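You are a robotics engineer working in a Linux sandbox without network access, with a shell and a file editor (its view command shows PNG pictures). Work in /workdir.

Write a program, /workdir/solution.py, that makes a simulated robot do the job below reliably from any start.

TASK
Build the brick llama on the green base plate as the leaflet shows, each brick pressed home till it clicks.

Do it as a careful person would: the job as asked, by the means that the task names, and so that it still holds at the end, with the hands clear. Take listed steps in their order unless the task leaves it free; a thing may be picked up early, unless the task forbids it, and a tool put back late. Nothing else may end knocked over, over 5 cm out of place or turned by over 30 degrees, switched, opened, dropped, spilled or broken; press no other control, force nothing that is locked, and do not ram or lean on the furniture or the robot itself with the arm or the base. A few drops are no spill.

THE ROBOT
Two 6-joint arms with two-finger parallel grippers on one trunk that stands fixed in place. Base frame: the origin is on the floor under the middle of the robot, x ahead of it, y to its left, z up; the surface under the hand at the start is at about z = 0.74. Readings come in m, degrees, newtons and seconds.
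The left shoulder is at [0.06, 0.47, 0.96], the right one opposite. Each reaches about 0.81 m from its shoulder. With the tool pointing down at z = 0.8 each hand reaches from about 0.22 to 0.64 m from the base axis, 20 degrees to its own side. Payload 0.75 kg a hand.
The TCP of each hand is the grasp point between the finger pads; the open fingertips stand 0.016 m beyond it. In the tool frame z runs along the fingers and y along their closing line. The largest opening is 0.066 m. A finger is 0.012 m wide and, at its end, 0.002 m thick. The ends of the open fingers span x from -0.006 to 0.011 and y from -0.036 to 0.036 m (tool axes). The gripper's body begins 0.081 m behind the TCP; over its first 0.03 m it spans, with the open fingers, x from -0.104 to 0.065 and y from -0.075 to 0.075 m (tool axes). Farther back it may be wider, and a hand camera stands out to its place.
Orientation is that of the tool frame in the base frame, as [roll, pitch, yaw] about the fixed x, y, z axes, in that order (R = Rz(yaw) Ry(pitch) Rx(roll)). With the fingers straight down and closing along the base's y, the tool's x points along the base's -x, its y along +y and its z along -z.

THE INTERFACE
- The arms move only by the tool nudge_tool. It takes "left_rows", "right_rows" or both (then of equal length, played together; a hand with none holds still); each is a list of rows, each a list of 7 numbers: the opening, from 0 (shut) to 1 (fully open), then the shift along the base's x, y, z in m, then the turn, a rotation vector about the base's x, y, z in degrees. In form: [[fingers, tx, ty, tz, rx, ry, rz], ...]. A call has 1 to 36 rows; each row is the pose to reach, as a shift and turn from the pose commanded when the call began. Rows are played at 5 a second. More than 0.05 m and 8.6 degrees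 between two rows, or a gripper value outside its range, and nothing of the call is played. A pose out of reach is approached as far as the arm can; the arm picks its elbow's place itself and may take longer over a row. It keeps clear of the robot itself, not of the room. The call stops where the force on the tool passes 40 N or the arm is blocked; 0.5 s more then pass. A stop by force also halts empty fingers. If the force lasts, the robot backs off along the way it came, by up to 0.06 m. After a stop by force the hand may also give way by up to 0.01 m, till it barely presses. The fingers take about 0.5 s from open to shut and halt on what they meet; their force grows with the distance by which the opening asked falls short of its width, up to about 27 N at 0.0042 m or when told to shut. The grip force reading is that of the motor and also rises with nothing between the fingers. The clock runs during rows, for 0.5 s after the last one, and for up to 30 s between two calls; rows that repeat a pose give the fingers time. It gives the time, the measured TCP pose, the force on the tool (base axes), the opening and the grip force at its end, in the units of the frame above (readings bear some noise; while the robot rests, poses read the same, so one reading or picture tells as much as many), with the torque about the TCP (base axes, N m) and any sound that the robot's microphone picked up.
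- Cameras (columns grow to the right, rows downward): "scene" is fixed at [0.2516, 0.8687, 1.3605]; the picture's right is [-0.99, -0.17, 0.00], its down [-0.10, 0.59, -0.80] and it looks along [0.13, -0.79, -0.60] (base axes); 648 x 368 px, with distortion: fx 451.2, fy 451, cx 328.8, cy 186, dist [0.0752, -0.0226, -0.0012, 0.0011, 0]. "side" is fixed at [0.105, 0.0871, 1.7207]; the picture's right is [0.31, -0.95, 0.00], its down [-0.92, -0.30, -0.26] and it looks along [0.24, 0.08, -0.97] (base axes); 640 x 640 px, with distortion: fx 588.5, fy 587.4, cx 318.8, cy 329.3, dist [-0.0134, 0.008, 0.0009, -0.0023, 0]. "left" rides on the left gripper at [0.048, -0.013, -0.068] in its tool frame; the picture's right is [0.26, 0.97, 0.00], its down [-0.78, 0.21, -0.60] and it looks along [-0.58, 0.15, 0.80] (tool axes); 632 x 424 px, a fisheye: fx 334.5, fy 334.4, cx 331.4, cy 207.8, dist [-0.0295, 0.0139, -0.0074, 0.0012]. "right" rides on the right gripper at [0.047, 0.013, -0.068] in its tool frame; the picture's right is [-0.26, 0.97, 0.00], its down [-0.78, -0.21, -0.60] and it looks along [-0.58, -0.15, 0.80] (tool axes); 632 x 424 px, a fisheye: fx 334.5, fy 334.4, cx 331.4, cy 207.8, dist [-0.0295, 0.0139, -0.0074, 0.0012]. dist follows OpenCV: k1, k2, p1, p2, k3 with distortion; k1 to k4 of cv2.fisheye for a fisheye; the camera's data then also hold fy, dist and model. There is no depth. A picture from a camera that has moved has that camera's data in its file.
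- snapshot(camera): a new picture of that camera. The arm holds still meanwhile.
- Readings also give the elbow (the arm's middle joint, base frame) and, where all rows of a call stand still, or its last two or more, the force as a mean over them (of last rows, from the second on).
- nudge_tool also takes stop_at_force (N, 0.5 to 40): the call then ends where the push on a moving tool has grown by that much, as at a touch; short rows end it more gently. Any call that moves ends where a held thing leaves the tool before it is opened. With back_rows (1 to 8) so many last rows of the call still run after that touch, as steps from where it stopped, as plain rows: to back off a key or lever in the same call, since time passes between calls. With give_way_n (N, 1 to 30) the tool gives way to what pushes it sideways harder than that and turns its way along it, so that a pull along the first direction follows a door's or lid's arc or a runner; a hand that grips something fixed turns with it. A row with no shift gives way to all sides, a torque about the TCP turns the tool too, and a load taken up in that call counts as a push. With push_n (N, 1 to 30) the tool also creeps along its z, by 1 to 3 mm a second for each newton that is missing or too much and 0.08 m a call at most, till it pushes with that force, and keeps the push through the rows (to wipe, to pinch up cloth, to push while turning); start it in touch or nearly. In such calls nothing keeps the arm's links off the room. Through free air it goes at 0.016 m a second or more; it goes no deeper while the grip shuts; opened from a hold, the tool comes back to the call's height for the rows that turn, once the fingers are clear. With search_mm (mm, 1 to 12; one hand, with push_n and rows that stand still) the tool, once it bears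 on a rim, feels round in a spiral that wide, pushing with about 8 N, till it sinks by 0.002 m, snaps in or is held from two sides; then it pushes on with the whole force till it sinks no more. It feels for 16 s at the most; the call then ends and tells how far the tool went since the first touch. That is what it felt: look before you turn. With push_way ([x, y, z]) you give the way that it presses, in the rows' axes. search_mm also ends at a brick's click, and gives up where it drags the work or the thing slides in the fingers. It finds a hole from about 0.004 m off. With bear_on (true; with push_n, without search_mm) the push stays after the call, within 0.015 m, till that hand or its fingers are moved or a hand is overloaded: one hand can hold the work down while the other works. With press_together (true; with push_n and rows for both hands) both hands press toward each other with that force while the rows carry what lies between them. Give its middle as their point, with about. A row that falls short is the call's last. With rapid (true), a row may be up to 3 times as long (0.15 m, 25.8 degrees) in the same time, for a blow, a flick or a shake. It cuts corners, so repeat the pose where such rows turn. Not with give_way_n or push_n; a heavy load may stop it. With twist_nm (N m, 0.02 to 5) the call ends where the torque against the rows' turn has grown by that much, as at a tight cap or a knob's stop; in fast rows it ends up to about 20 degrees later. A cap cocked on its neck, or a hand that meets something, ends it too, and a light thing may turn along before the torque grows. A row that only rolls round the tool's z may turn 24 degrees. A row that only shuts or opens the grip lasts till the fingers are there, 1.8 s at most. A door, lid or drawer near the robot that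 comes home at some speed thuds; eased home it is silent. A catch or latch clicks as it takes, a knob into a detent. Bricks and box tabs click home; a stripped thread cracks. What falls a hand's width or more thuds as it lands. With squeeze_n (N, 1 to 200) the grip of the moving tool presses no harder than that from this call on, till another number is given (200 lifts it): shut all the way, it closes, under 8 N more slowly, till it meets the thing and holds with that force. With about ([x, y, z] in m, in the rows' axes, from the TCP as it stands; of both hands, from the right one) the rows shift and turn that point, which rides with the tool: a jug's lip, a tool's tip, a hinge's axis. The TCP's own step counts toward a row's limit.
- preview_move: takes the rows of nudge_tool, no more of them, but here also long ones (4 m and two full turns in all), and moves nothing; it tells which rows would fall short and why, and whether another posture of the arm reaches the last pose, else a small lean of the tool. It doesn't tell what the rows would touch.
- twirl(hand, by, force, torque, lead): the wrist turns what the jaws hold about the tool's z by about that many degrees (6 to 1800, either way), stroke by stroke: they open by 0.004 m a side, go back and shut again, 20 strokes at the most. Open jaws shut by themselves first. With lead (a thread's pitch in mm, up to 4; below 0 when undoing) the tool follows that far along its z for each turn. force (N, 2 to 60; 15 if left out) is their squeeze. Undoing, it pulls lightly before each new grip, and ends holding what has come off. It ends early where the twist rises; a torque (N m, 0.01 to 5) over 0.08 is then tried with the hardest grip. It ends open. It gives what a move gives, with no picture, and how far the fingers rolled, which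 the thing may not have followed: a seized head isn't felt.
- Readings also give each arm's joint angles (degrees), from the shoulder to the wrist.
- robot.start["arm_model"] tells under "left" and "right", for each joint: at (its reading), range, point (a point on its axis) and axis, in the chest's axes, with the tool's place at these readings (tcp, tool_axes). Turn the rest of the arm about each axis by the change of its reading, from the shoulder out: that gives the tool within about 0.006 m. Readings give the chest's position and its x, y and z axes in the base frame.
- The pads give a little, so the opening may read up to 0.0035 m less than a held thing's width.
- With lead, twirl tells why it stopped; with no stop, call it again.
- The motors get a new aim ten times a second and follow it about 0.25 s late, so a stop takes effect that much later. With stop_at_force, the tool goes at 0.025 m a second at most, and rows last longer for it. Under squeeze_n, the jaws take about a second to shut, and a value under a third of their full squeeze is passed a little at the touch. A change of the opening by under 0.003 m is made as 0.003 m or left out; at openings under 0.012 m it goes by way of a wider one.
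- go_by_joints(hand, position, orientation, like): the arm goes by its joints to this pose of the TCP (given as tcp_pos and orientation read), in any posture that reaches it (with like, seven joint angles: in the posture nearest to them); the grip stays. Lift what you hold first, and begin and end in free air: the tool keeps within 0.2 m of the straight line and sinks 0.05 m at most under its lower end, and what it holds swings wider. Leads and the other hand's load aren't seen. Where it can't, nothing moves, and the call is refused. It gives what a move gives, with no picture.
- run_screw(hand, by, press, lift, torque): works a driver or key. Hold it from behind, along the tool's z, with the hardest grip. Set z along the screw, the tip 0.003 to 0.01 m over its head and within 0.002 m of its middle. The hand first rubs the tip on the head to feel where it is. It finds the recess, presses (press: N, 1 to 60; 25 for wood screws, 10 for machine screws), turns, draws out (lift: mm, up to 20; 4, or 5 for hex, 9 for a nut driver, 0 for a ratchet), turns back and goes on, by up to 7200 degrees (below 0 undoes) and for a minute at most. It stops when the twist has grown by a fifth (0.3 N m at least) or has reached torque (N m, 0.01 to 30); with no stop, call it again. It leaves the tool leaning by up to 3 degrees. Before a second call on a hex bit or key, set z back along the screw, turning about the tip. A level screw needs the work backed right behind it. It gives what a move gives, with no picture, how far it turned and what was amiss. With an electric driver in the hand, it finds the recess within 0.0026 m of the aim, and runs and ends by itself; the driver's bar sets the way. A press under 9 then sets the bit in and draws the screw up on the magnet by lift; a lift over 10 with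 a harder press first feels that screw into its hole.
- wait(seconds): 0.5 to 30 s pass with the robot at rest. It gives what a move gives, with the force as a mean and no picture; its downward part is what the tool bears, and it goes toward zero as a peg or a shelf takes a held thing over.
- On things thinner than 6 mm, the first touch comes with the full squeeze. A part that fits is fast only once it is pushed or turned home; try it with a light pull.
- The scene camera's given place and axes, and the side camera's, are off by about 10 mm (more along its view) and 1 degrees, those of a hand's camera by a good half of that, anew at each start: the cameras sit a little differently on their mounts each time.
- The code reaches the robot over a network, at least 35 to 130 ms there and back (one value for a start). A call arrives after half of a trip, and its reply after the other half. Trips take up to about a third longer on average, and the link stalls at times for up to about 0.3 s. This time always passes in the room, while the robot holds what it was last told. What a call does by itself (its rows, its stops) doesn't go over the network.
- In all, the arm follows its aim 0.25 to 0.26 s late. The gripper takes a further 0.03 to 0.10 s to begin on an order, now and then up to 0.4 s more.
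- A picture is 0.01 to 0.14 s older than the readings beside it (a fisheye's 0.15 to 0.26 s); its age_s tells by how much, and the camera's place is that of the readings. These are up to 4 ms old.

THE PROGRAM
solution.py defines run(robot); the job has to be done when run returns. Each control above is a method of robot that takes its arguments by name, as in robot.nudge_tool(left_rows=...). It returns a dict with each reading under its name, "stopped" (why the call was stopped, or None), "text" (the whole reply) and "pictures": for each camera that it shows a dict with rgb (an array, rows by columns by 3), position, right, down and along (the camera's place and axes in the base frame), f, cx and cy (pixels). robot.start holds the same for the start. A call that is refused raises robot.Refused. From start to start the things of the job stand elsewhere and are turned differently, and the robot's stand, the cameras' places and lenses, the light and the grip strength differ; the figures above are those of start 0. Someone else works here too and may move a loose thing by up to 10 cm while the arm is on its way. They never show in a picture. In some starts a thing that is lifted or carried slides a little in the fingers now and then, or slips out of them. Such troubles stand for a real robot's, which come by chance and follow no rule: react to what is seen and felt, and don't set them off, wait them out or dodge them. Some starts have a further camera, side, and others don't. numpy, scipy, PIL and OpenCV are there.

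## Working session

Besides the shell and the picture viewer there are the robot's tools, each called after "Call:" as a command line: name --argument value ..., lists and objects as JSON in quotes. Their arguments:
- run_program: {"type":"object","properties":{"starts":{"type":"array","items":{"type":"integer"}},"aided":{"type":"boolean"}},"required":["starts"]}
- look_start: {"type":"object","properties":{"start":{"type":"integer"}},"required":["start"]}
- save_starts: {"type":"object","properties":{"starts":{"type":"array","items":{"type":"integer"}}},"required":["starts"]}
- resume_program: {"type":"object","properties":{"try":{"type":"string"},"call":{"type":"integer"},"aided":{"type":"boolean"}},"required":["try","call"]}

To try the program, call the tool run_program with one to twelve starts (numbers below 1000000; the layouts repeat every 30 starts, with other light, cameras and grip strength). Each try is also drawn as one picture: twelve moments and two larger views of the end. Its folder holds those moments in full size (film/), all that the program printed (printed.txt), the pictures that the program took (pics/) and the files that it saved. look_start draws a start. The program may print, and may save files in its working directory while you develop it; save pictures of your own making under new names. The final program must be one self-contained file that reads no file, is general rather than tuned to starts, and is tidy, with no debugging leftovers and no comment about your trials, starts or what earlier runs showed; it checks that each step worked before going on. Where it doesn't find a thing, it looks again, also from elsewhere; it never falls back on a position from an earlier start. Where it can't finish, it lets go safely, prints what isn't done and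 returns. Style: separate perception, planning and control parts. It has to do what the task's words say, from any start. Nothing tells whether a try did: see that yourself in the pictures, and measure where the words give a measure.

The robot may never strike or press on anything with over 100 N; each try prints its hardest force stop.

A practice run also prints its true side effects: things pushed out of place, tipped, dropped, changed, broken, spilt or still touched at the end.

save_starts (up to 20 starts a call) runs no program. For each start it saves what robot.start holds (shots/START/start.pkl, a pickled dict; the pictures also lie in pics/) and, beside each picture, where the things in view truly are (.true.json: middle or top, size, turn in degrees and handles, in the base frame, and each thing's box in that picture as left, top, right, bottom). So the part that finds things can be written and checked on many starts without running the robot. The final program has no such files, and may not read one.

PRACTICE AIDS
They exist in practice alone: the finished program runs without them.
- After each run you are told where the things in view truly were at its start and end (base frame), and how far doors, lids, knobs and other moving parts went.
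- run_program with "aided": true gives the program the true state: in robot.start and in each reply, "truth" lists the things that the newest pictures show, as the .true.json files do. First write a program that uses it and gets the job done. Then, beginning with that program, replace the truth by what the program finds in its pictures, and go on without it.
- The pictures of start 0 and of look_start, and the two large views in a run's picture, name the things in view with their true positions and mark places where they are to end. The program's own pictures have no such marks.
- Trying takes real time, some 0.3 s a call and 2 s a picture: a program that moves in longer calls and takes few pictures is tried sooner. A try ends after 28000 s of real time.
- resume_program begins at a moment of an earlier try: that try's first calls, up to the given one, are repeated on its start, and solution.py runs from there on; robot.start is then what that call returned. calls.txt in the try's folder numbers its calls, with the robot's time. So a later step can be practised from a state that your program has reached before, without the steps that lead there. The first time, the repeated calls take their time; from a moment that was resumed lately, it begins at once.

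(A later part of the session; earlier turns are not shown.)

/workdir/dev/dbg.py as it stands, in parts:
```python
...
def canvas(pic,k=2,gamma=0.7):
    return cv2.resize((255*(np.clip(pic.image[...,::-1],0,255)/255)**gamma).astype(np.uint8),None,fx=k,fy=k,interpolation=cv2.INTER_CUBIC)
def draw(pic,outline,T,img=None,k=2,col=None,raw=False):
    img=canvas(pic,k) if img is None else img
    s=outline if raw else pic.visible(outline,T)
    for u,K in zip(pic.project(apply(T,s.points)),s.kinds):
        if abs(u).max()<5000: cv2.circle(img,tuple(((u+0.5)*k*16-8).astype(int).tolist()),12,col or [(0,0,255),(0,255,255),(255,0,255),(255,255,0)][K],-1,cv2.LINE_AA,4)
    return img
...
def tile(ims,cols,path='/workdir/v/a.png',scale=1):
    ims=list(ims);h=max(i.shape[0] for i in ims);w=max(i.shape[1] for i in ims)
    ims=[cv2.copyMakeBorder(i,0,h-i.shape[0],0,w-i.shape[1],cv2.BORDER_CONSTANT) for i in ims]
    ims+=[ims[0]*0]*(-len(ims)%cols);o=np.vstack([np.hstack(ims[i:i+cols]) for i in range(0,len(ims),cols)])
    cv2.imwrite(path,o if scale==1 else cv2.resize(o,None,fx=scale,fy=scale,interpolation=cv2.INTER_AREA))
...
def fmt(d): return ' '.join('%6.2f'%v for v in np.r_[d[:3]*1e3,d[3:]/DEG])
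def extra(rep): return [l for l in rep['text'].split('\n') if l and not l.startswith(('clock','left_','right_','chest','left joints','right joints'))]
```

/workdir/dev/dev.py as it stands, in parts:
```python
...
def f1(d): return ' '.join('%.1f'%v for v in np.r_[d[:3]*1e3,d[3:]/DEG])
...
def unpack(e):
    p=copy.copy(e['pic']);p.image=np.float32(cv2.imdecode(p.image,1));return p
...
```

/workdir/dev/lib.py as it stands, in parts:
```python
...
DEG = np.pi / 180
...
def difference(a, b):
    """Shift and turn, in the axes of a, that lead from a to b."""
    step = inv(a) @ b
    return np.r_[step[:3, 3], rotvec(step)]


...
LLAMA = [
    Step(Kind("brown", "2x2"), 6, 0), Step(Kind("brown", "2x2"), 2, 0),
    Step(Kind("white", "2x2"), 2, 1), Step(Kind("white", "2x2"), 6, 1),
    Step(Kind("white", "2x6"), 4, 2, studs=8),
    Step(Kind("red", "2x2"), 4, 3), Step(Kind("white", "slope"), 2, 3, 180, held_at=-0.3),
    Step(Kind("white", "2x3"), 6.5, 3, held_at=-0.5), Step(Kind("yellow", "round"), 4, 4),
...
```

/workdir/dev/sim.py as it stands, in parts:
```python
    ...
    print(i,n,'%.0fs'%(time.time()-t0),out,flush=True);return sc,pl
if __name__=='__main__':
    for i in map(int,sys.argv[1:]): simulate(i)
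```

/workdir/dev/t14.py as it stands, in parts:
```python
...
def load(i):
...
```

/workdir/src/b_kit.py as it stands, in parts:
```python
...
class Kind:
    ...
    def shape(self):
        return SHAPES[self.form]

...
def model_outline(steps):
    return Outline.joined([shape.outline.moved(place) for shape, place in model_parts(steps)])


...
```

Call:
resume_program --try "014_start0" --call 89

```text
start 0: the program ran to its end; ended at 599 s after 222 calls; force stops 1, the hardest at 40 N; side effects: llama is still touched; llama does not stay where it was left; picture: runs/017_start0/film.png
truly, at the start (base frame, m): green base plate middle [0.509, 0.143, 0.751], turned 171.0 degrees; brown two-by-two brick middle [0.399, 0.068, 0.758], turned -172.0 degrees; brown two-by-two brick middle [0.36, 0.121, 0.758], turned 7.0 degrees; white two-by-two brick middle [0.282, -0.053, 0.758], turned 20.0 degrees; white two-by-two brick middle [0.461, -0.059, 0.758], turned -169.0 degrees; white two-by-six brick middle [0.484, 0.274, 0.758], turned 88.0 degrees; white two-by-two sloped brick middle [0.341, 0.238, 0.758], turned -89.0 degrees; red two-by-two brick middle [0.568, 0.225, 0.758], turned -22.0 degrees; white two-by-three brick middle [0.566, -0.081, 0.758], turned 69.0 degrees; yellow round brick middle [0.287, 0.06, 0.758], turned -114.0 degrees; pink two-by-two brick middle [0.331, 0.294, 0.758], turned 152.0 degrees; white two-by-two brick middle [0.431, 0.406, 0.756], turned 171.0 degrees; beige two-by-three brick middle [0.567, 0.008, 0.758], turned 119.0 degrees; white two-by-two sloped brick middle [0.273, 0.419, 0.752], turned 176.0 degrees; brown one-by-two brick middle [0.413, 0.325, 0.758], turned -163.0 degrees; folded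 teal t-shirt middle [0.455, -0.24, 0.771], turned -89.0 degrees
truly, at the end (base frame, m): green base plate middle [0.514, 0.14, 0.751], turned 171.0 degrees; brown two-by-two brick middle [0.561, 0.133, 0.764], turned -99.0 degrees; brown two-by-two brick middle [0.498, 0.143, 0.764], turned 81.0 degrees; white two-by-two brick middle [0.498, 0.143, 0.783], turned 81.0 degrees; white two-by-two brick middle [0.461, -0.059, 0.758], turned -169.0 degrees; white two-by-six brick middle [0.53, 0.138, 0.802], turned 171.0 degrees; white two-by-two sloped brick middle [0.341, 0.238, 0.758], turned -89.0 degrees; red two-by-two brick middle [0.529, 0.138, 0.822], turned -9.0 degrees; white two-by-three brick middle [0.49, 0.144, 0.822], turned 171.0 degrees; yellow round brick middle [0.529, 0.136, 0.85], turned -98.0 degrees; pink two-by-two brick middle [0.331, 0.294, 0.758], turned 152.0 degrees; white two-by-two brick middle [0.561, 0.133, 0.783], turned 81.0 degrees; beige two-by-three brick middle [0.567, 0.008, 0.758], turned 119.0 degrees; white two-by-two sloped brick middle [0.561, 0.133, 0.822], turned -9.0 degrees; brown one-by-two brick middle [0.413, 0.325, 0.758], turned -164.0 degrees; blue play board middle [0.565, 0.15, 0.743], turned -90.0 degrees
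o far: 1, the hardest at 40 N']
    press 23 [2.58, -2.35, 23.3] gap 0.0301
  #70 1.3 -0.5 0.5 0.2 1.3 -0.1 q51,53 pl 
    t547 ['stops so far: 1, the hardest at 40 N']
    press 28 [1.02, -0.98, 27.29] gap 0.0301
  #71 1.4 -0.5 0.5 0.0 1.7 -0.1 q52,54 pl 
    t550 ['stops so far: 1, the hardest at 40 N']
    press 33 [8.01, -7.08, 34.4] gap 0.0301
  #72 1.7 -0.5 0.6 -0.0 2.0 -0.4 q50,55 pl 
    t551 ['stops so far: 1, the hardest at 40 N']
    t554 ['stops so far: 1, the hardest at 40 N']
  #73 -1.4 -1.0 7.6 0.2 -0.2 -0.2 q52,54 pl 1.2 0.3 -0.0 -0.1 0.3 -0.1
    t557 ['stops so far: 1, the hardest at 40 N']
  #74 1.6 -0.2 0.7 -0.0 0.4 0.1 q50,51 pl -1.6 0.2 0.3 -0.0 0.0 -0.0
    t561 ['stops so far: 1, the hardest at 40 N']
  #75 -0.9 -0.1 6.7 0.3 0.2 -0.2 q56,53 pl 
    t564 ['stops so far: 1, the hardest at 40 N']
  #76 0.6 0.2 2.0 0.3 0.7 0.5 q54,51 pl 
    t566 ['stops so far: 1, the hardest at 40 N']
    press 18 [2.45, -1.62, 16.71] gap 0.0301
  #77 0.8 -0.2 -0.2 -0.1 2.1 0.7 q52,50 pl 
    t568 ['stops so far: 1, the hardest at 40 N']
    press 23 [7.17, -5.82, 25.62] gap 0.0301
  #78 1.3 -0.4 -0.1 -0.3 2.8 0.7 q51,49 pl 
    t570 ['stops so far: 1, the hardest at 40 N']
    press 28 [-1.37, 0.36, 25.64] gap 0.0301
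  #79 1.4 -0.4 -0.0 -0.3 3.0 0.9 q50,48 pl 
    t572 ['stops so far: 1, the hardest at 40 N']
    press 33 [2.63, -2.61, 28.94] gap 0.0301
  #80 1.6 -0.3 0.1 -0.4 3.4 0.8 q51,48 pl 
    t574 ['stops so far: 1, the hardest at 40 N']
    t577 ['stops so far: 1, the hardest at 40 N']
  #81 -1.5 0.3 7.3 -0.1 0.2 -0.2 q54,46 pl 
    t580 ['stops so far: 1, the hardest at 40 N']
  #82 1.4 -0.5 1.6 -0.3 -0.5 0.0 q54,49 pl 
    t584 ['stops so far: 1, the hardest at 40 N']
  #83 -0.1 -0.4 5.1 -0.4 -0.9 -0.0 q54,50 pl 
    t587 ['stops so far: 1, the hardest at 40 N']
  #84 1.4 -0.3 0.4 -0.0 1.5 -0.1 q52,54 pl 
    t590 ['stops so far: 1, the hardest at 40 N']
  #85 -1.8 -0.1 9.4 0.3 0.4 0.2 q55,55 pl 
    t593 ['stops so far: 1, the hardest at 40 N']
  #86 2.3 -1.2 0.0 0.1 -0.2 -0.1 q53,54 pl 
    t596 ['stops so far: 1, the hardest at 40 N']
  #87 1.8 -0.5 4.1 -0.3 0.1 -0.1 q54,50 pl 
    t599 ['stops so far: 1, the hardest at 40 N']
  #88 -1.7 -0.3 4.3 0.2 -0.2 0.6 q56,49 pl 
Traceback (most recent call last):
  File "/workdir/dev/lib.py", line 1755, in carry_out
    self.attach(move) if move.step else self.put_down(move)
    ~~~~~~~~~~~^^^^^^
  File "/workdir/dev/lib.py", line 1746, in attach
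    raise Mishap("no click")
lib.Mishap: no click
```

```bash
cd /workdir && cut -c1-150 runs/017_start0/printed.txt | head -90
```

```text
c89 t0 r2 left white 2x6 step 4 lean 8 skew 0 [486. 272.] -> [531. 134.] head -10
  #3 1.5 -0.8 6.8 -0.2 -0.2 -0.3 q62,69 pl 
  #4 -0.3 -0.3 3.1 -0.1 -0.1 0.1 q58,69 pl 
    press 29 [-2.04, 1.25, 21.61] gap 0.0306
  #5 -0.2 -0.4 0.5 -0.1 -0.3 -0.0 q58,68 pl 
    t260 ['heard: click']
    press 34 [6.38, -4.66, 30.15] gap 0.0306
  #6 -0.2 -0.3 0.3 0.5 -0.4 -0.0 q60,68 pl 
c107 t266 r51 left red 2x2 step 5 lean 8 skew 0 [570. 222.] -> [530. 134.] head -10
  #9 1.4 -2.8 8.2 -0.6 -1.2 0.2 q53,70 pl -0.3 0.1 -1.6 0.3 -0.0 0.1
  #10 0.6 0.9 3.7 -0.3 -0.3 -0.0 q51,67 pl 
    press 18 [1.77, -1.52, 19.91] gap 0.0306
  #11 0.6 1.1 4.0 -0.4 -0.2 -0.2 q52,68 pl 
  #12 -1.2 -0.4 6.6 0.3 -0.1 -0.4 q55,75 pl 
  #13 0.4 -0.5 3.3 -0.2 0.1 -0.1 q52,70 pl 
    press 18 [7.62, -5.19, 18.33] gap 0.0306
  #14 -0.5 -0.3 -0.2 -0.6 0.5 0.2 q56,66 pl 1.0 -0.5 -0.5 0.1 -0.0 -0.1
    t302 ['heard: click']
    press 23 [7.76, -6.58, 24.74] gap 0.0306
  #15 -0.6 -0.3 -0.3 -0.4 0.8 0.0 q55,65 pl 
c133 t307 r94 left white slope step 6 lean -8 skew 0 [273. 417.] -> [561. 130.] head 170
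  #18 4.9 1.4 7.1 -0.6 -2.6 0.3 q51,73 pl 
  #19 1.4 1.0 5.3 -0.0 5.1 0.2 q50,68 pl 
  #20 2.8 1.1 7.8 -0.5 -6.9 -0.1 q52,69 pl 
  #21 0.3 0.8 8.4 -0.5 7.7 0.2 q46,66 pl 
    press 18 [0.11, 1.34, 27.79] gap 0.0306
  #22 0.1 0.8 8.1 -0.6 7.7 0.3 q43,68 pl 
  #23 2.0 0.4 7.4 0.4 -7.7 0.8 q49,69 pl 
  #24 0.2 -1.2 3.2 0.4 2.0 -0.3 q53,69 pl 
    press 18 [5.09, -2.52, 30.41] gap 0.0306
  #25 0.1 -1.3 2.8 0.3 2.0 -0.3 q50,69 pl 
    press 23 [-8.11, 6.97, 28.43] gap 0.0306
  #26 0.1 -1.4 2.8 0.2 1.9 -0.2 q52,68 pl 
    press 28 [-4.6, 4.25, 31.98] gap 0.0306
  #27 0.1 -1.3 2.9 0.3 2.3 -0.2 q50,66 pl 
    t358 ['stops so far: 1, the hardest at 40 N', 'stopped in row 7 (left hand): the force on the tool passed its limit at 40 N (the readings are from
    press 33 [-2.44, 3.39, 39.64] gap 0.0306
  #28 0.0 -1.2 2.9 0.6 2.1 -0.2 q46,69 pl 
    t359 ['stops so far: 1, the hardest at 40 N']
    t362 ['stops so far: 1, the hardest at 40 N']
  #29 0.8 0.5 7.5 -0.6 -0.2 0.1 q47,66 pl 
    t365 ['stops so far: 1, the hardest at 40 N']
  #30 1.2 -0.6 3.4 -0.2 -0.3 0.2 q47,68 pl 
    t368 ['stops so far: 1, the hardest at 40 N']
  #31 0.2 1.4 6.2 0.5 -1.0 0.3 q55,65 pl 
    t371 ['stops so far: 1, the hardest at 40 N']
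  #32 -0.3 -1.0 3.3 -0.1 1.1 -0.3 q48,66 pl 
    t373 ['stops so far: 1, the hardest at 40 N']
    press 18 [8.13, -6.29, 21.33] gap 0.0306
  #33 -0.3 -1.1 3.2 -0.0 0.6 -0.4 q48,67 pl 
    t376 ['stops so far: 1, the hardest at 40 N']
    press 23 [8.29, -6.09, 26.27] gap 0.0306
  #34 -0.4 -1.3 3.2 0.2 0.3 -0.6 q46,66 pl 
    t378 ['stops so far: 1, the hardest at 40 N']
    press 28 [9.28, -6.88, 31.8] gap 0.0306
  #35 -0.4 -1.4 3.3 0.2 0.1 -0.7 q50,66 pl 
    t380 ['stops so far: 1, the hardest at 40 N']
    press 33 [8.01, -5.98, 34.39] gap 0.0306
  #36 -0.5 -1.3 3.3 0.4 0.1 -1.0 q51,67 pl 
    t382 ['stops so far: 1, the hardest at 40 N']
    t385 ['stops so far: 1, the hardest at 40 N']
  #37 0.3 0.0 7.5 -0.5 -0.2 -0.5 q47,67 pl 
    t388 ['stops so far: 1, the hardest at 40 N']
  #38 3.6 1.7 6.4 -0.2 -3.6 0.6 q48,71 pl 
    t390 ['stops so far: 1, the hardest at 40 N']
  #39 0.6 -0.0 7.6 -0.3 -0.2 -0.1 q51,69 pl 
    t393 ['stops so far: 1, the hardest at 40 N']
  #40 -0.3 -0.8 3.0 0.1 2.7 -0.1 q46,65 pl 
    t396 ['stops so far: 1, the hardest at 40 N']
    press 18 [-0.1, 0.31, 17.33] gap 0.0306
  #41 -0.4 -1.0 2.9 0.2 2.3 0.1 q47,65 pl 
    t398 ['stops so far: 1, the hardest at 40 N']
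    press 23 [9.62, -7.23, 26.79] gap 0.0306
  #42 -0.5 -0.9 2.9 0.3 2.0 0.4 q46,65 pl 
    t400 ['stops so far: 1, the hardest at 40 N']
    press 28 [4.24, -2.93, 28.11] gap 0.0306
  #43 -0.5 -1.0 2.9 0.3 1.6 0.5 q48,66 pl 
    t402 ['stops so far: 1, the hardest at 40 N']
    press 33 [0.31, -0.22, 30.42] gap 0.0306
  #44 -0.5 -0.5 3.0 0.3 1.9 1.0 q45,66 pl 
    t404 ['stops so far: 1, the hardest at 40 N']
    t407 ['stops so far: 1, the hardest at 40 N']
  #45 -0.1 0.2 9.2 -0.1 -1.7 -0.4 q50,68 pl -1.3 -0.2 0.2 0.0 0.2 0.3
    t410 ['stops so far: 1, the hardest at 40 N']
  #46 -0.2 -0.2 3.4 0.0 0.1 0.0 q51,66 pl 
    t412 ['heard: click', 'stops so far: 1, the hardest at 40 N']
    press 18 [4.45, -3.33, 17.89] gap 0.0306
  #47 -1.2 -0.3 -1.1 0.5 1.6 0.2 q47,64 pl 
    t414 ['stops so far: 1, the hardest at 40 N']
    t415 ['stops so far: 1, the hardest at 40 N']
```

```bash
cd /workdir && sed -i "s/'left joints','right joints'/'left joints','right joints','stops so far'/" dev/dbg.py; grep -v "\['stops so far" runs/017_start0/printed.txt | cut -c1-130 | sed -n '72,112p'; cat > dev/show.py <<'E'
from dev import *
def show(run,ns,cols=3,crop=(140,60,560,424),k=2,scale=0.6,over=True):
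    L=pickle.load(open('/workdir/runs/%s/log.pkl'%run,'rb'));P={e['n']:e for e in L if e['kind']=='pic'};ims=[]
    for n in ns:
        e=P[n];p=unpack(e);img=canvas(p,k);plate,nb,load,loose=P.get(n+1,e)['state']
        if over and plate is not None: draw(p,model_outline(LLAMA[:nb]),plate,img,k,(0,255,0))
        if over and load: draw(p,load[0].shape.outline,e['tool']@load[1],img,k,(0,0,255))
        x0,y0,x1,y1=crop;img=img[y0*k:y1*k,x0*k:x1*k].copy();cv2.putText(img,str(n),(5,30),0,1,(0,255,255),2);ims.append(img)
    tile(ims,cols,scale=scale)
if __name__=='__main__':
    a=sys.argv;show(a[1],[int(x) for x in a[2].split(',')],**eval('dict(%s)'%(a[3] if len(a)>3 else '')))
E
python3 dev/show.py 017_start0 19,22,27,47,72,80 "over=False"
```

```text
    press 18 [8.5, -6.29, 17.08] gap 0.0306
  #54 -0.3 -0.2 -0.1 -0.2 0.0 -0.1 q64,67 pl 
c236 t488 r341 left yellow round step 8 lean 8 skew 0 [287.  58.] -> [530. 135.] head -9
  #57 1.1 0.6 7.3 0.0 -0.1 0.3 q55,62 pl 
  #58 -1.2 -1.2 1.5 0.8 0.0 0.3 q56,63 pl 1.2 -0.6 1.7 -0.8 0.1 -0.2
  #59 -0.5 -1.4 5.8 0.2 -0.2 -0.0 q54,57 pl 
  #60 1.7 0.1 3.5 -1.1 0.1 -0.0 q54,59 pl -2.1 -0.1 -1.2 1.0 0.1 0.1
  #61 -0.8 -1.6 4.7 0.2 -0.2 0.0 q51,64 pl 0.6 -0.0 1.5 -0.5 0.0 -0.1
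  #62 0.3 0.2 4.7 -0.1 -0.0 0.0 q48,56 pl 
    press 18 [-0.93, 0.69, 15.27] gap 0.0301
  #63 1.7 -0.3 1.5 0.1 1.5 -0.2 q50,57 pl 
    press 23 [1.45, -1.32, 22.56] gap 0.0301
  #64 1.7 -0.4 1.2 0.2 1.5 -0.5 q52,59 pl 
    press 28 [6.42, -5.35, 28.71] gap 0.0301
  #65 1.8 -0.4 0.9 0.3 1.1 -0.9 q52,60 pl 
    press 33 [8.09, -6.29, 35.76] gap 0.0301
  #66 1.6 -0.3 1.0 0.2 1.2 -1.4 q52,61 pl 
  #67 -1.4 -0.2 8.4 0.5 -0.0 0.4 q54,56 pl 
  #68 0.8 -0.2 2.3 0.2 0.3 0.2 q52,53 pl 
    press 18 [3.51, -2.78, 16.85] gap 0.0301
  #69 1.4 -0.5 0.7 0.2 1.7 0.2 q51,54 pl 
    press 23 [2.58, -2.35, 23.3] gap 0.0301
  #70 1.3 -0.5 0.5 0.2 1.3 -0.1 q51,53 pl 
    press 28 [1.02, -0.98, 27.29] gap 0.0301
  #71 1.4 -0.5 0.5 0.0 1.7 -0.1 q52,54 pl 
    press 33 [8.01, -7.08, 34.4] gap 0.0301
  #72 1.7 -0.5 0.6 -0.0 2.0 -0.4 q50,55 pl 
  #73 -1.4 -1.0 7.6 0.2 -0.2 -0.2 q52,54 pl 1.2 0.3 -0.0 -0.1 0.3 -0.1
  #74 1.6 -0.2 0.7 -0.0 0.4 0.1 q50,51 pl -1.6 0.2 0.3 -0.0 0.0 -0.0
  #75 -0.9 -0.1 6.7 0.3 0.2 -0.2 q56,53 pl 
  #76 0.6 0.2 2.0 0.3 0.7 0.5 q54,51 pl 
    press 18 [2.45, -1.62, 16.71] gap 0.0301
  #77 0.8 -0.2 -0.2 -0.1 2.1 0.7 q52,50 pl 
    press 23 [7.17, -5.82, 25.62] gap 0.0301
  #78 1.3 -0.4 -0.1 -0.3 2.8 0.7 q51,49 pl 
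    press 28 [-1.37, 0.36, 25.64] gap 0.0301
  #79 1.4 -0.4 -0.0 -0.3 3.0 0.9 q50,48 pl 
    press 33 [2.63, -2.61, 28.94] gap 0.0301
  #80 1.6 -0.3 0.1 -0.4 3.4 0.8 q51,48 pl 
  #81 -1.5 0.3 7.3 -0.1 0.2 -0.2 q54,46 pl 
  #82 1.4 -0.5 1.6 -0.3 -0.5 0.0 q54,49 pl 
```

View /workdir/v/a.png

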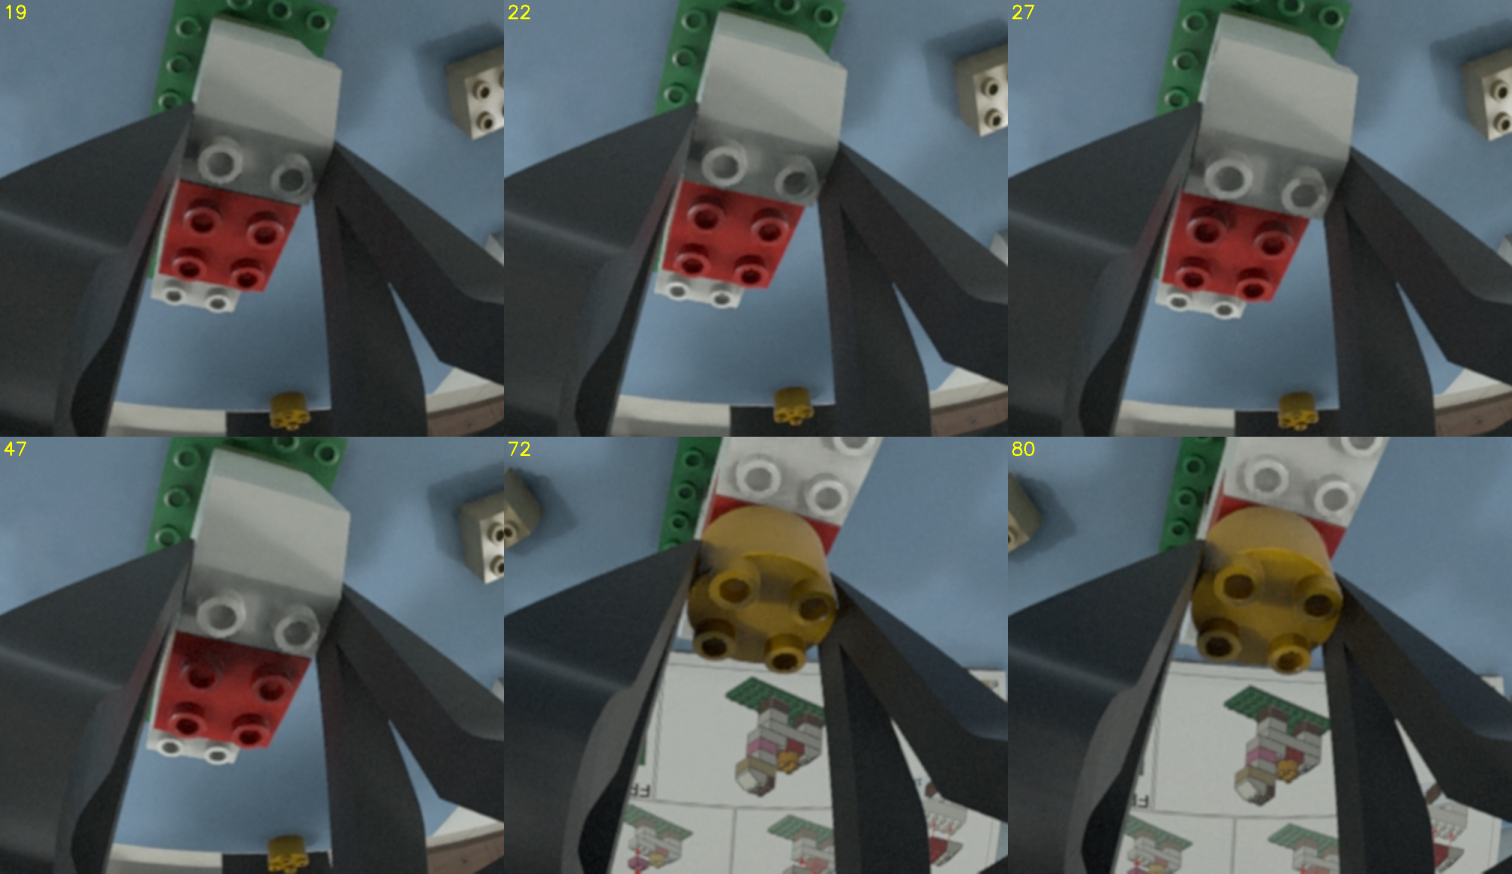

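```bash
cd /workdir && python3 dev/show.py 017_start0 20,21,47,62,67,72 "crop=(230,50,460,330),k=4,scale=0.55"
```

```text
(no output)
```

View /workdir/v/a.png

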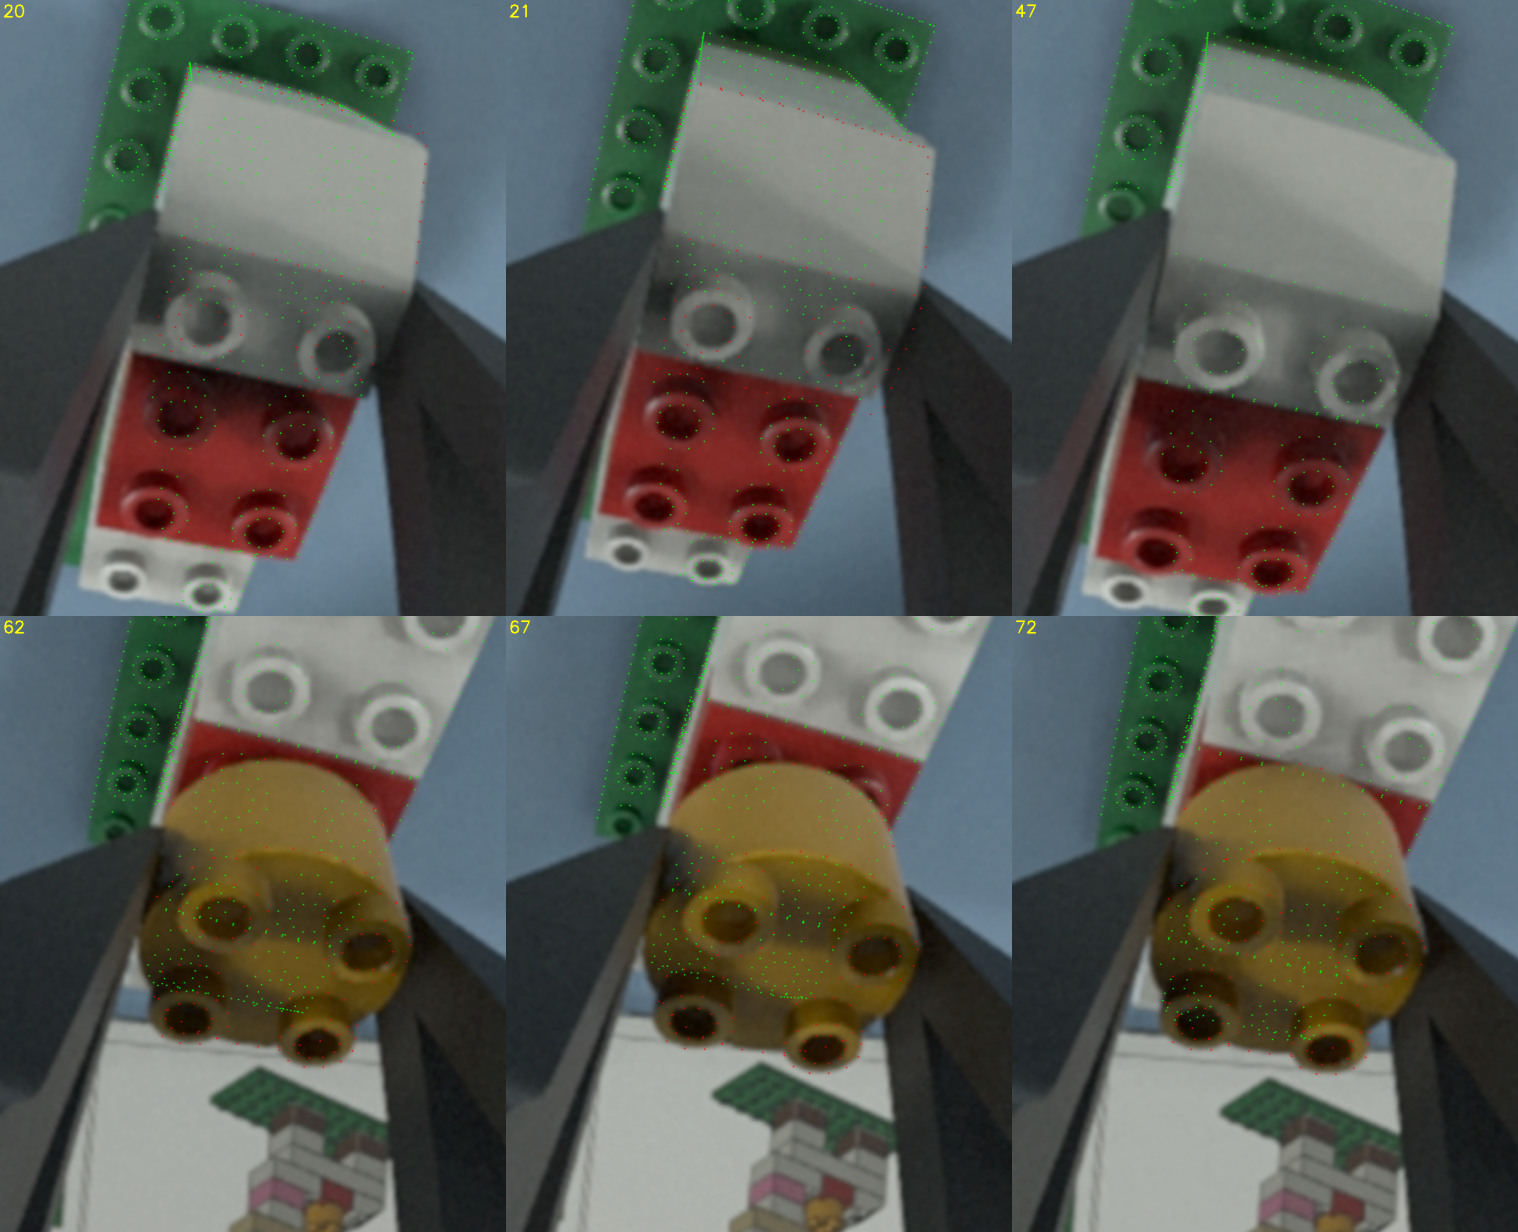

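```bash
cd /workdir && cat > dev/t22.py <<'E'
from dev import *
L=pickle.load(open('runs/%s/log.pkl'%sys.argv[1],'rb'));P={e['n']:e for e in L if e['kind']=='pic'}
F={};f=None
for e in L:
    if e['kind']=='move': f=e['F']
    else: F[e['n']]=f
n0,n1=int(sys.argv[2]),int(sys.argv[3]);pl0,nb,l0,_=P[n0+1]['state'];seat=pl0@LLAMA[nb].place
for n in range(n0,n1+1):
    pl,_,l,_=P[n+1]['state']
    print(n,'tool*load0 in seat0',fmt(difference(seat,P[n]['tool']@l0[1])),'| load',f1(difference(l0[1],l[1])),'| plate',f1(difference(seat,pl@LLAMA[nb].place)),'Fz',F[n][2])
E
python3 dev/t22.py 017_start0 56 77; python3 dev/t22.py 017_start0 17 33
```

```text
56 tool*load0 in seat0   0.86   2.94  37.60   0.28   0.51   0.01 | load 0.0 0.0 0.0 0.0 0.0 0.0 | plate 0.0 0.0 0.0 0.0 0.0 0.0 Fz -0.2
57 tool*load0 in seat0   1.41   0.50   7.37  -0.15   0.03   0.09 | load 0.1 0.0 -0.0 0.1 -0.2 0.2 | plate 0.4 -0.0 0.1 -0.1 -0.0 -0.1 Fz 1.8
58 tool*load0 in seat0   0.42  -0.70   3.27  -0.14   0.15  -0.18 | load 0.1 0.0 -0.0 0.1 -0.1 0.2 | plate 1.7 0.5 1.8 -0.9 0.0 -0.3 Fz 3.3
59 tool*load0 in seat0   1.47   0.34   7.79  -1.04  -0.04  -0.41 | load 0.0 -0.1 -0.1 -0.1 -0.3 0.2 | plate 2.0 1.6 1.8 -1.4 -0.1 -0.2 Fz 1.7
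60 tool*load0 in seat0   1.67   0.13   4.24  -1.33   0.26  -0.24 | load 0.0 -0.0 -0.0 -0.1 -0.2 0.1 | plate -0.0 0.0 0.7 -0.4 -0.0 -0.1 Fz 5.6
61 tool*load0 in seat0  -0.18  -0.65   7.25  -0.34   0.15  -0.19 | load 0.0 -0.1 -0.3 -0.4 -0.3 -0.0 | plate 0.7 0.7 2.2 -0.9 0.0 -0.3 Fz 1.6
62 tool*load0 in seat0   0.92   0.95   6.62  -0.33   0.54  -0.26 | load 0.1 -0.2 -0.3 -0.5 -0.6 0.1 | plate 0.7 0.5 1.6 -0.7 0.0 -0.2 Fz 2.2
63 tool*load0 in seat0   1.94   0.57   3.64  -0.34   0.15  -0.36 | load -0.1 -0.1 0.1 -0.7 1.1 -0.0 | plate 0.2 0.8 2.2 -1.1 -0.3 -0.2 Fz 13.6
64 tool*load0 in seat0   2.00   0.48   3.54  -0.34   0.26  -0.65 | load -0.1 -0.1 -0.0 -0.7 0.9 0.1 | plate 0.2 0.7 2.3 -1.2 -0.4 -0.0 Fz 21.5
65 tool*load0 in seat0   2.03   0.32   3.15  -0.23   0.46  -0.85 | load -0.1 -0.2 0.1 -0.7 0.2 -0.1 | plate 0.2 0.5 2.3 -1.2 -0.4 0.0 Fz 28.3
66 tool*load0 in seat0   2.01   0.26   2.94  -0.12   0.76  -0.94 | load -0.2 -0.2 0.4 -0.7 0.1 -0.3 | plate 0.2 0.3 2.3 -1.1 -0.3 0.1 Fz 35.4
67 tool*load0 in seat0   0.12   1.02  10.48  -0.16  -0.38   0.54 | load -0.2 -0.2 0.5 -0.7 0.2 -0.2 | plate 1.4 0.9 2.6 -1.4 -0.1 -0.1 Fz 2.2
68 tool*load0 in seat0   1.19   1.20   4.71  -0.75  -0.16   0.06 | load -0.2 -0.2 0.4 -0.6 0.1 -0.2 | plate 0.3 1.2 2.8 -1.5 -0.4 -0.3 Fz 1.4
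69 tool*load0 in seat0   2.00   0.71   2.92  -0.75  -0.26   0.07 | load -0.3 -0.2 0.6 -0.6 1.5 -0.1 | plate 0.3 1.0 2.8 -1.5 -0.4 -0.2 Fz 18.6
70 tool*load0 in seat0   2.19   0.58   2.81  -0.65   0.05  -0.12 | load -0.2 -0.2 0.6 -0.6 1.0 -0.2 | plate 0.7 0.9 2.9 -1.5 -0.3 -0.2 Fz 21.0
71 tool*load0 in seat0   2.26   0.49   2.71  -0.64   0.15  -0.22 | load -0.3 -0.2 0.6 -0.7 1.2 -0.1 | plate 0.6 0.8 2.7 -1.4 -0.4 -0.2 Fz 25.9
72 tool*load0 in seat0   2.24   0.35   2.59  -0.73   0.46  -0.38 | load -0.2 -0.2 0.7 -0.7 1.1 -0.1 | plate 0.4 0.6 2.7 -1.4 -0.5 -0.1 Fz 35.7
73 tool*load0 in seat0   0.86   0.50   9.81  -0.67  -1.46   0.04 | load -0.3 -0.2 0.5 -0.6 1.1 -0.5 | plate 1.9 1.1 2.7 -1.5 -0.2 -0.2 Fz 0.6
74 tool*load0 in seat0   2.29   1.26   3.16  -0.97  -1.36   0.11 | load -0.3 -0.2 0.6 -0.6 1.5 -0.3 | plate 0.4 1.3 3.1 -1.6 -0.2 -0.2 Fz 5.2
75 tool*load0 in seat0   0.83   1.44   9.52  -0.77  -1.75  -0.28 | load -0.4 -0.1 0.6 -0.4 2.0 -0.2 | plate 1.2 1.3 3.4 -1.5 0.1 -0.3 Fz 2.5
76 tool*load0 in seat0   1.69   1.73   4.39  -1.08  -1.97   0.47 | load -0.4 -0.1 0.8 -0.4 2.3 -0.2 | plate 0.7 1.5 3.2 -1.8 -0.3 -0.2 Fz 2.2
77 tool*load0 in seat0   2.24   1.32   2.89  -1.29  -2.17   0.49 | load -0.8 -0.2 0.6 -0.6 3.9 -0.0 | plate 0.7 1.4 3.6 -1.8 -0.4 -0.3 Fz 19.1
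17 tool*load0 in seat0  -1.20   2.41  21.47   1.28   3.56  -0.07 | load 0.0 0.0 0.0 0.0 0.0 0.0 | plate 0.0 0.0 0.0 0.0 0.0 0.0 Fz 1.8
18 tool*load0 in seat0   3.18   0.65   3.96   0.24  -0.22   0.15 | load 1.5 0.7 3.2 -0.7 -2.5 0.1 | plate -0.2 -0.0 -0.0 0.2 -0.1 -0.0 Fz 12.6
19 tool*load0 in seat0   2.14   0.56   3.47   0.56   1.57  -0.03 | load -1.1 0.5 1.9 -0.5 3.5 0.1 | plate -0.2 0.0 0.1 0.1 -0.1 -0.0 Fz 14.4
20 tool*load0 in seat0   0.65   0.25   4.76   0.66  -3.55  -0.52 | load 1.7 0.5 3.3 -1.0 -3.7 0.3 | plate -0.6 -0.4 0.3 0.2 -0.3 -0.2 Fz 12.5
21 tool*load0 in seat0   0.36   0.16   3.19   0.88   2.77  -0.08 | load -0.6 0.5 5.3 -1.2 4.8 0.2 | plate -0.3 -0.1 0.1 0.1 -0.1 -0.1 Fz 13.7
22 tool*load0 in seat0   0.32   0.39   2.38   0.88   2.77   0.13 | load -0.7 0.5 5.6 -1.4 4.9 0.0 | plate -0.3 0.1 -0.0 0.1 -0.1 -0.1 Fz 27.9
23 tool*load0 in seat0   0.80  -0.49   4.17   1.15  -5.13  -0.02 | load 1.0 0.5 3.1 -0.6 -2.7 0.8 | plate -0.4 -0.5 -0.0 0.1 -0.2 -0.1 Fz 13.9
24 tool*load0 in seat0   0.77  -0.76   2.67   0.67   2.26  -0.36 | load -0.8 -0.4 0.9 -0.4 -0.3 0.2 | plate -0.1 0.1 0.4 -0.0 -0.1 0.1 Fz 16.2
25 tool*load0 in seat0   1.06  -0.60   0.87   0.67   2.26  -0.36 | load -0.9 -0.6 2.1 -0.5 -0.3 0.1 | plate 0.1 0.1 0.2 -0.1 -0.0 0.0 Fz 30.2
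26 tool*load0 in seat0   1.08  -0.45  -0.39   0.88   2.56  -0.25 | load -0.9 -0.6 3.4 -0.8 -0.6 0.1 | plate 0.2 0.3 0.3 -0.1 0.0 0.1 Fz 28.5
27 tool*load0 in seat0   0.58  -0.48  -2.62   0.88   2.77  -0.06 | load -0.9 -0.5 5.9 -0.7 -0.5 0.0 | plate -0.0 0.2 0.3 -0.2 -0.0 0.2 Fz 31.9
28 tool*load0 in seat0   0.30  -0.62  -2.67   1.08   2.97  -0.05 | load -0.8 -0.5 6.0 -0.6 -0.9 0.0 | plate -0.2 0.0 0.4 -0.1 -0.0 0.1 Fz 0.5
29 tool*load0 in seat0   1.19   0.78   1.92   0.35   0.67   0.03 | load -0.8 -0.6 5.9 -0.8 -1.0 -0.0 | plate -0.4 -0.4 0.4 0.1 -0.2 -0.1 Fz 1.4
30 tool*load0 in seat0   1.71  -0.12  -2.09   0.75   0.37   0.11 | load -0.9 -0.6 5.9 -0.9 -0.9 0.0 | plate -0.3 -0.2 0.3 0.0 -0.2 -0.0 Fz 2.8
31 tool*load0 in seat0  -0.50   1.29  -0.63   1.25   1.07   0.14 | load 0.1 -0.2 7.1 -0.6 -2.2 0.1 | plate -0.5 -0.4 0.2 0.1 -0.1 -0.1 Fz -0.2
32 tool*load0 in seat0   0.09  -0.65  -2.23   0.47   1.67  -0.21 | load -0.9 -0.4 6.0 -0.6 -0.7 -0.0 | plate -0.3 -0.1 0.5 -0.1 -0.2 0.1 Fz 2.8
33 tool*load0 in seat0   0.22  -0.46  -2.39   0.46   1.36  -0.29 | load -0.8 -0.5 6.0 -0.7 -0.9 0.1 | plate -0.2 0.1 0.4 -0.2 -0.1 0.1 Fz 21.4
```

```bash
cd /workdir && cat > dev/t23.py <<'E'
from dev import *
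L=pickle.load(open('runs/%s/log.pkl'%sys.argv[1],'rb'));n0,n1=int(sys.argv[2]),int(sys.argv[3]);on=False
for e in L:
    if e['kind']=='pic':
        on=n0<=e['n']<n1
        if n0<=e['n']<=n1: print('pic',e['n'],e['state'][2] and f1(difference(np.eye(4),e['state'][2][1])))
    elif on: print(' n',len(e['aims']),'tcp',e['tool'][:3,3]*1e3,'lag',(e['aims'][-1]-e['a'])/DEG,'last',(e['aims'][-1]-e['aims'][max(-6,-len(e['aims']))])/DEG,'F',e['F'],e['gap'])
E
python3 dev/t23.py 017_start0 16 21; sed -i 's/,12,col or/,20,col or/' dev/dbg.py; python3 dev/show.py 017_start0 16,17,18,19,23,24 "crop=(200,40,490,330),k=3,scale=0.58"
```

```text
pic 16 None
 n 15 tcp [283.72 416.74 764.86] lag [ 0.07  1.11 -0.58  0.18  0.21 -0.52] last [ 0.44  2.67 -0.37 -1.01 -1.31  1.06] F [-3.3, 0.2, 2.8] 0.0414
 n 5 tcp [284.62 416.55 765.06] lag [ 0.17  1.14 -0.27 -0.2  -0.19  0.81] last [0. 0. 0. 0. 0. 0.] F [-3.7, 1.1, 2.3] 0.0306
 n 7 tcp [287.29 416.03 807.09] lag [ 0.19 -0.81 -0.15  0.02  0.11  0.32] last [ 0.   -5.56 -0.64  0.5   6.2  -1.14] F [-0.1, 0.2, -5.5] 0.0306
 n 35 tcp [552.2  132.89 859.33] lag [-0.29 -1.93  3.7   0.48 -2.94 -0.31] last [ 0.    0.11  1.72  0.   -1.35  0.  ] F [2.1, -0.4, 1.8] 0.0306
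pic 17 7.5 0.5 25.2 179.4 0.5 12.2
 n 10 tcp [554.49 131.18 841.18] lag [-0.22  0.24  0.66 -0.18  0.08 -0.01] last [-0.35  0.97 -0.39  1.1   0.66 -1.53] F [-8.3, 6.3, 12.6] 0.0306
pic 18 6.3 0.0 28.7 -179.4 -0.2 -13.7
 n 9 tcp [554.27 131.   841.02] lag [-0.4   1.53 -0.24  0.1   0.5  -0.29] last [-0.31  1.01 -0.45  0.97  0.65 -1.  ] F [-5.0, 6.1, 14.4] 0.0306
pic 19 8.3 -0.7 25.8 179.1 -0.1 9.8
 n 11 tcp [550.37 131.39 841.31] lag [-0.19  1.22 -0.71  0.13  0.37 -0.52] last [-0.37  1.   -0.44  0.79  0.76 -1.59] F [-6.7, 6.6, 12.5] 0.0306
pic 20 5.5 -0.5 26.7 178.6 -0.1 19.1
 n 9 tcp [552.99 130.66 840.93] lag [-0.34  1.5  -0.25  0.12  0.3   0.03] last [-0.31  1.02 -0.48  0.95  0.66 -0.98] F [-4.2, 4.3, 13.7] 0.0306
pic 21 8.5 -0.4 25.7 178.9 -0.4 8.0
```

View /workdir/v/a.png

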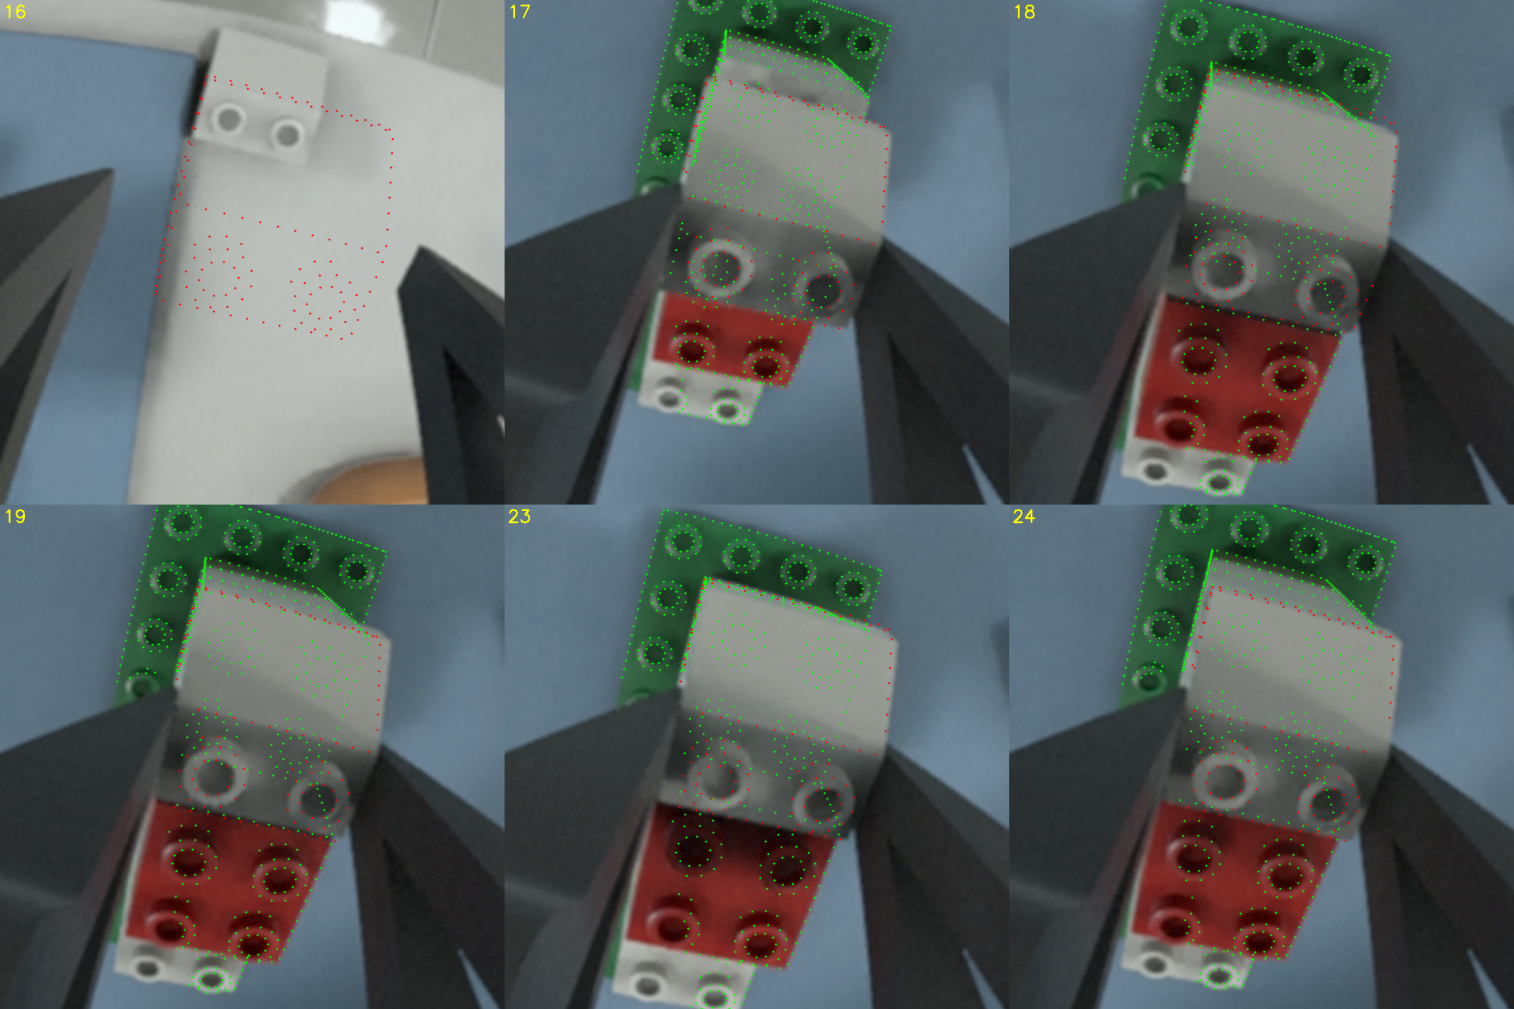

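```bash
cd /workdir && python3 dev/show.py 017_start0 57,77 "crop=(200,0,480,340),k=3,scale=0.9,cols=2"
```

```text
(no output)
```

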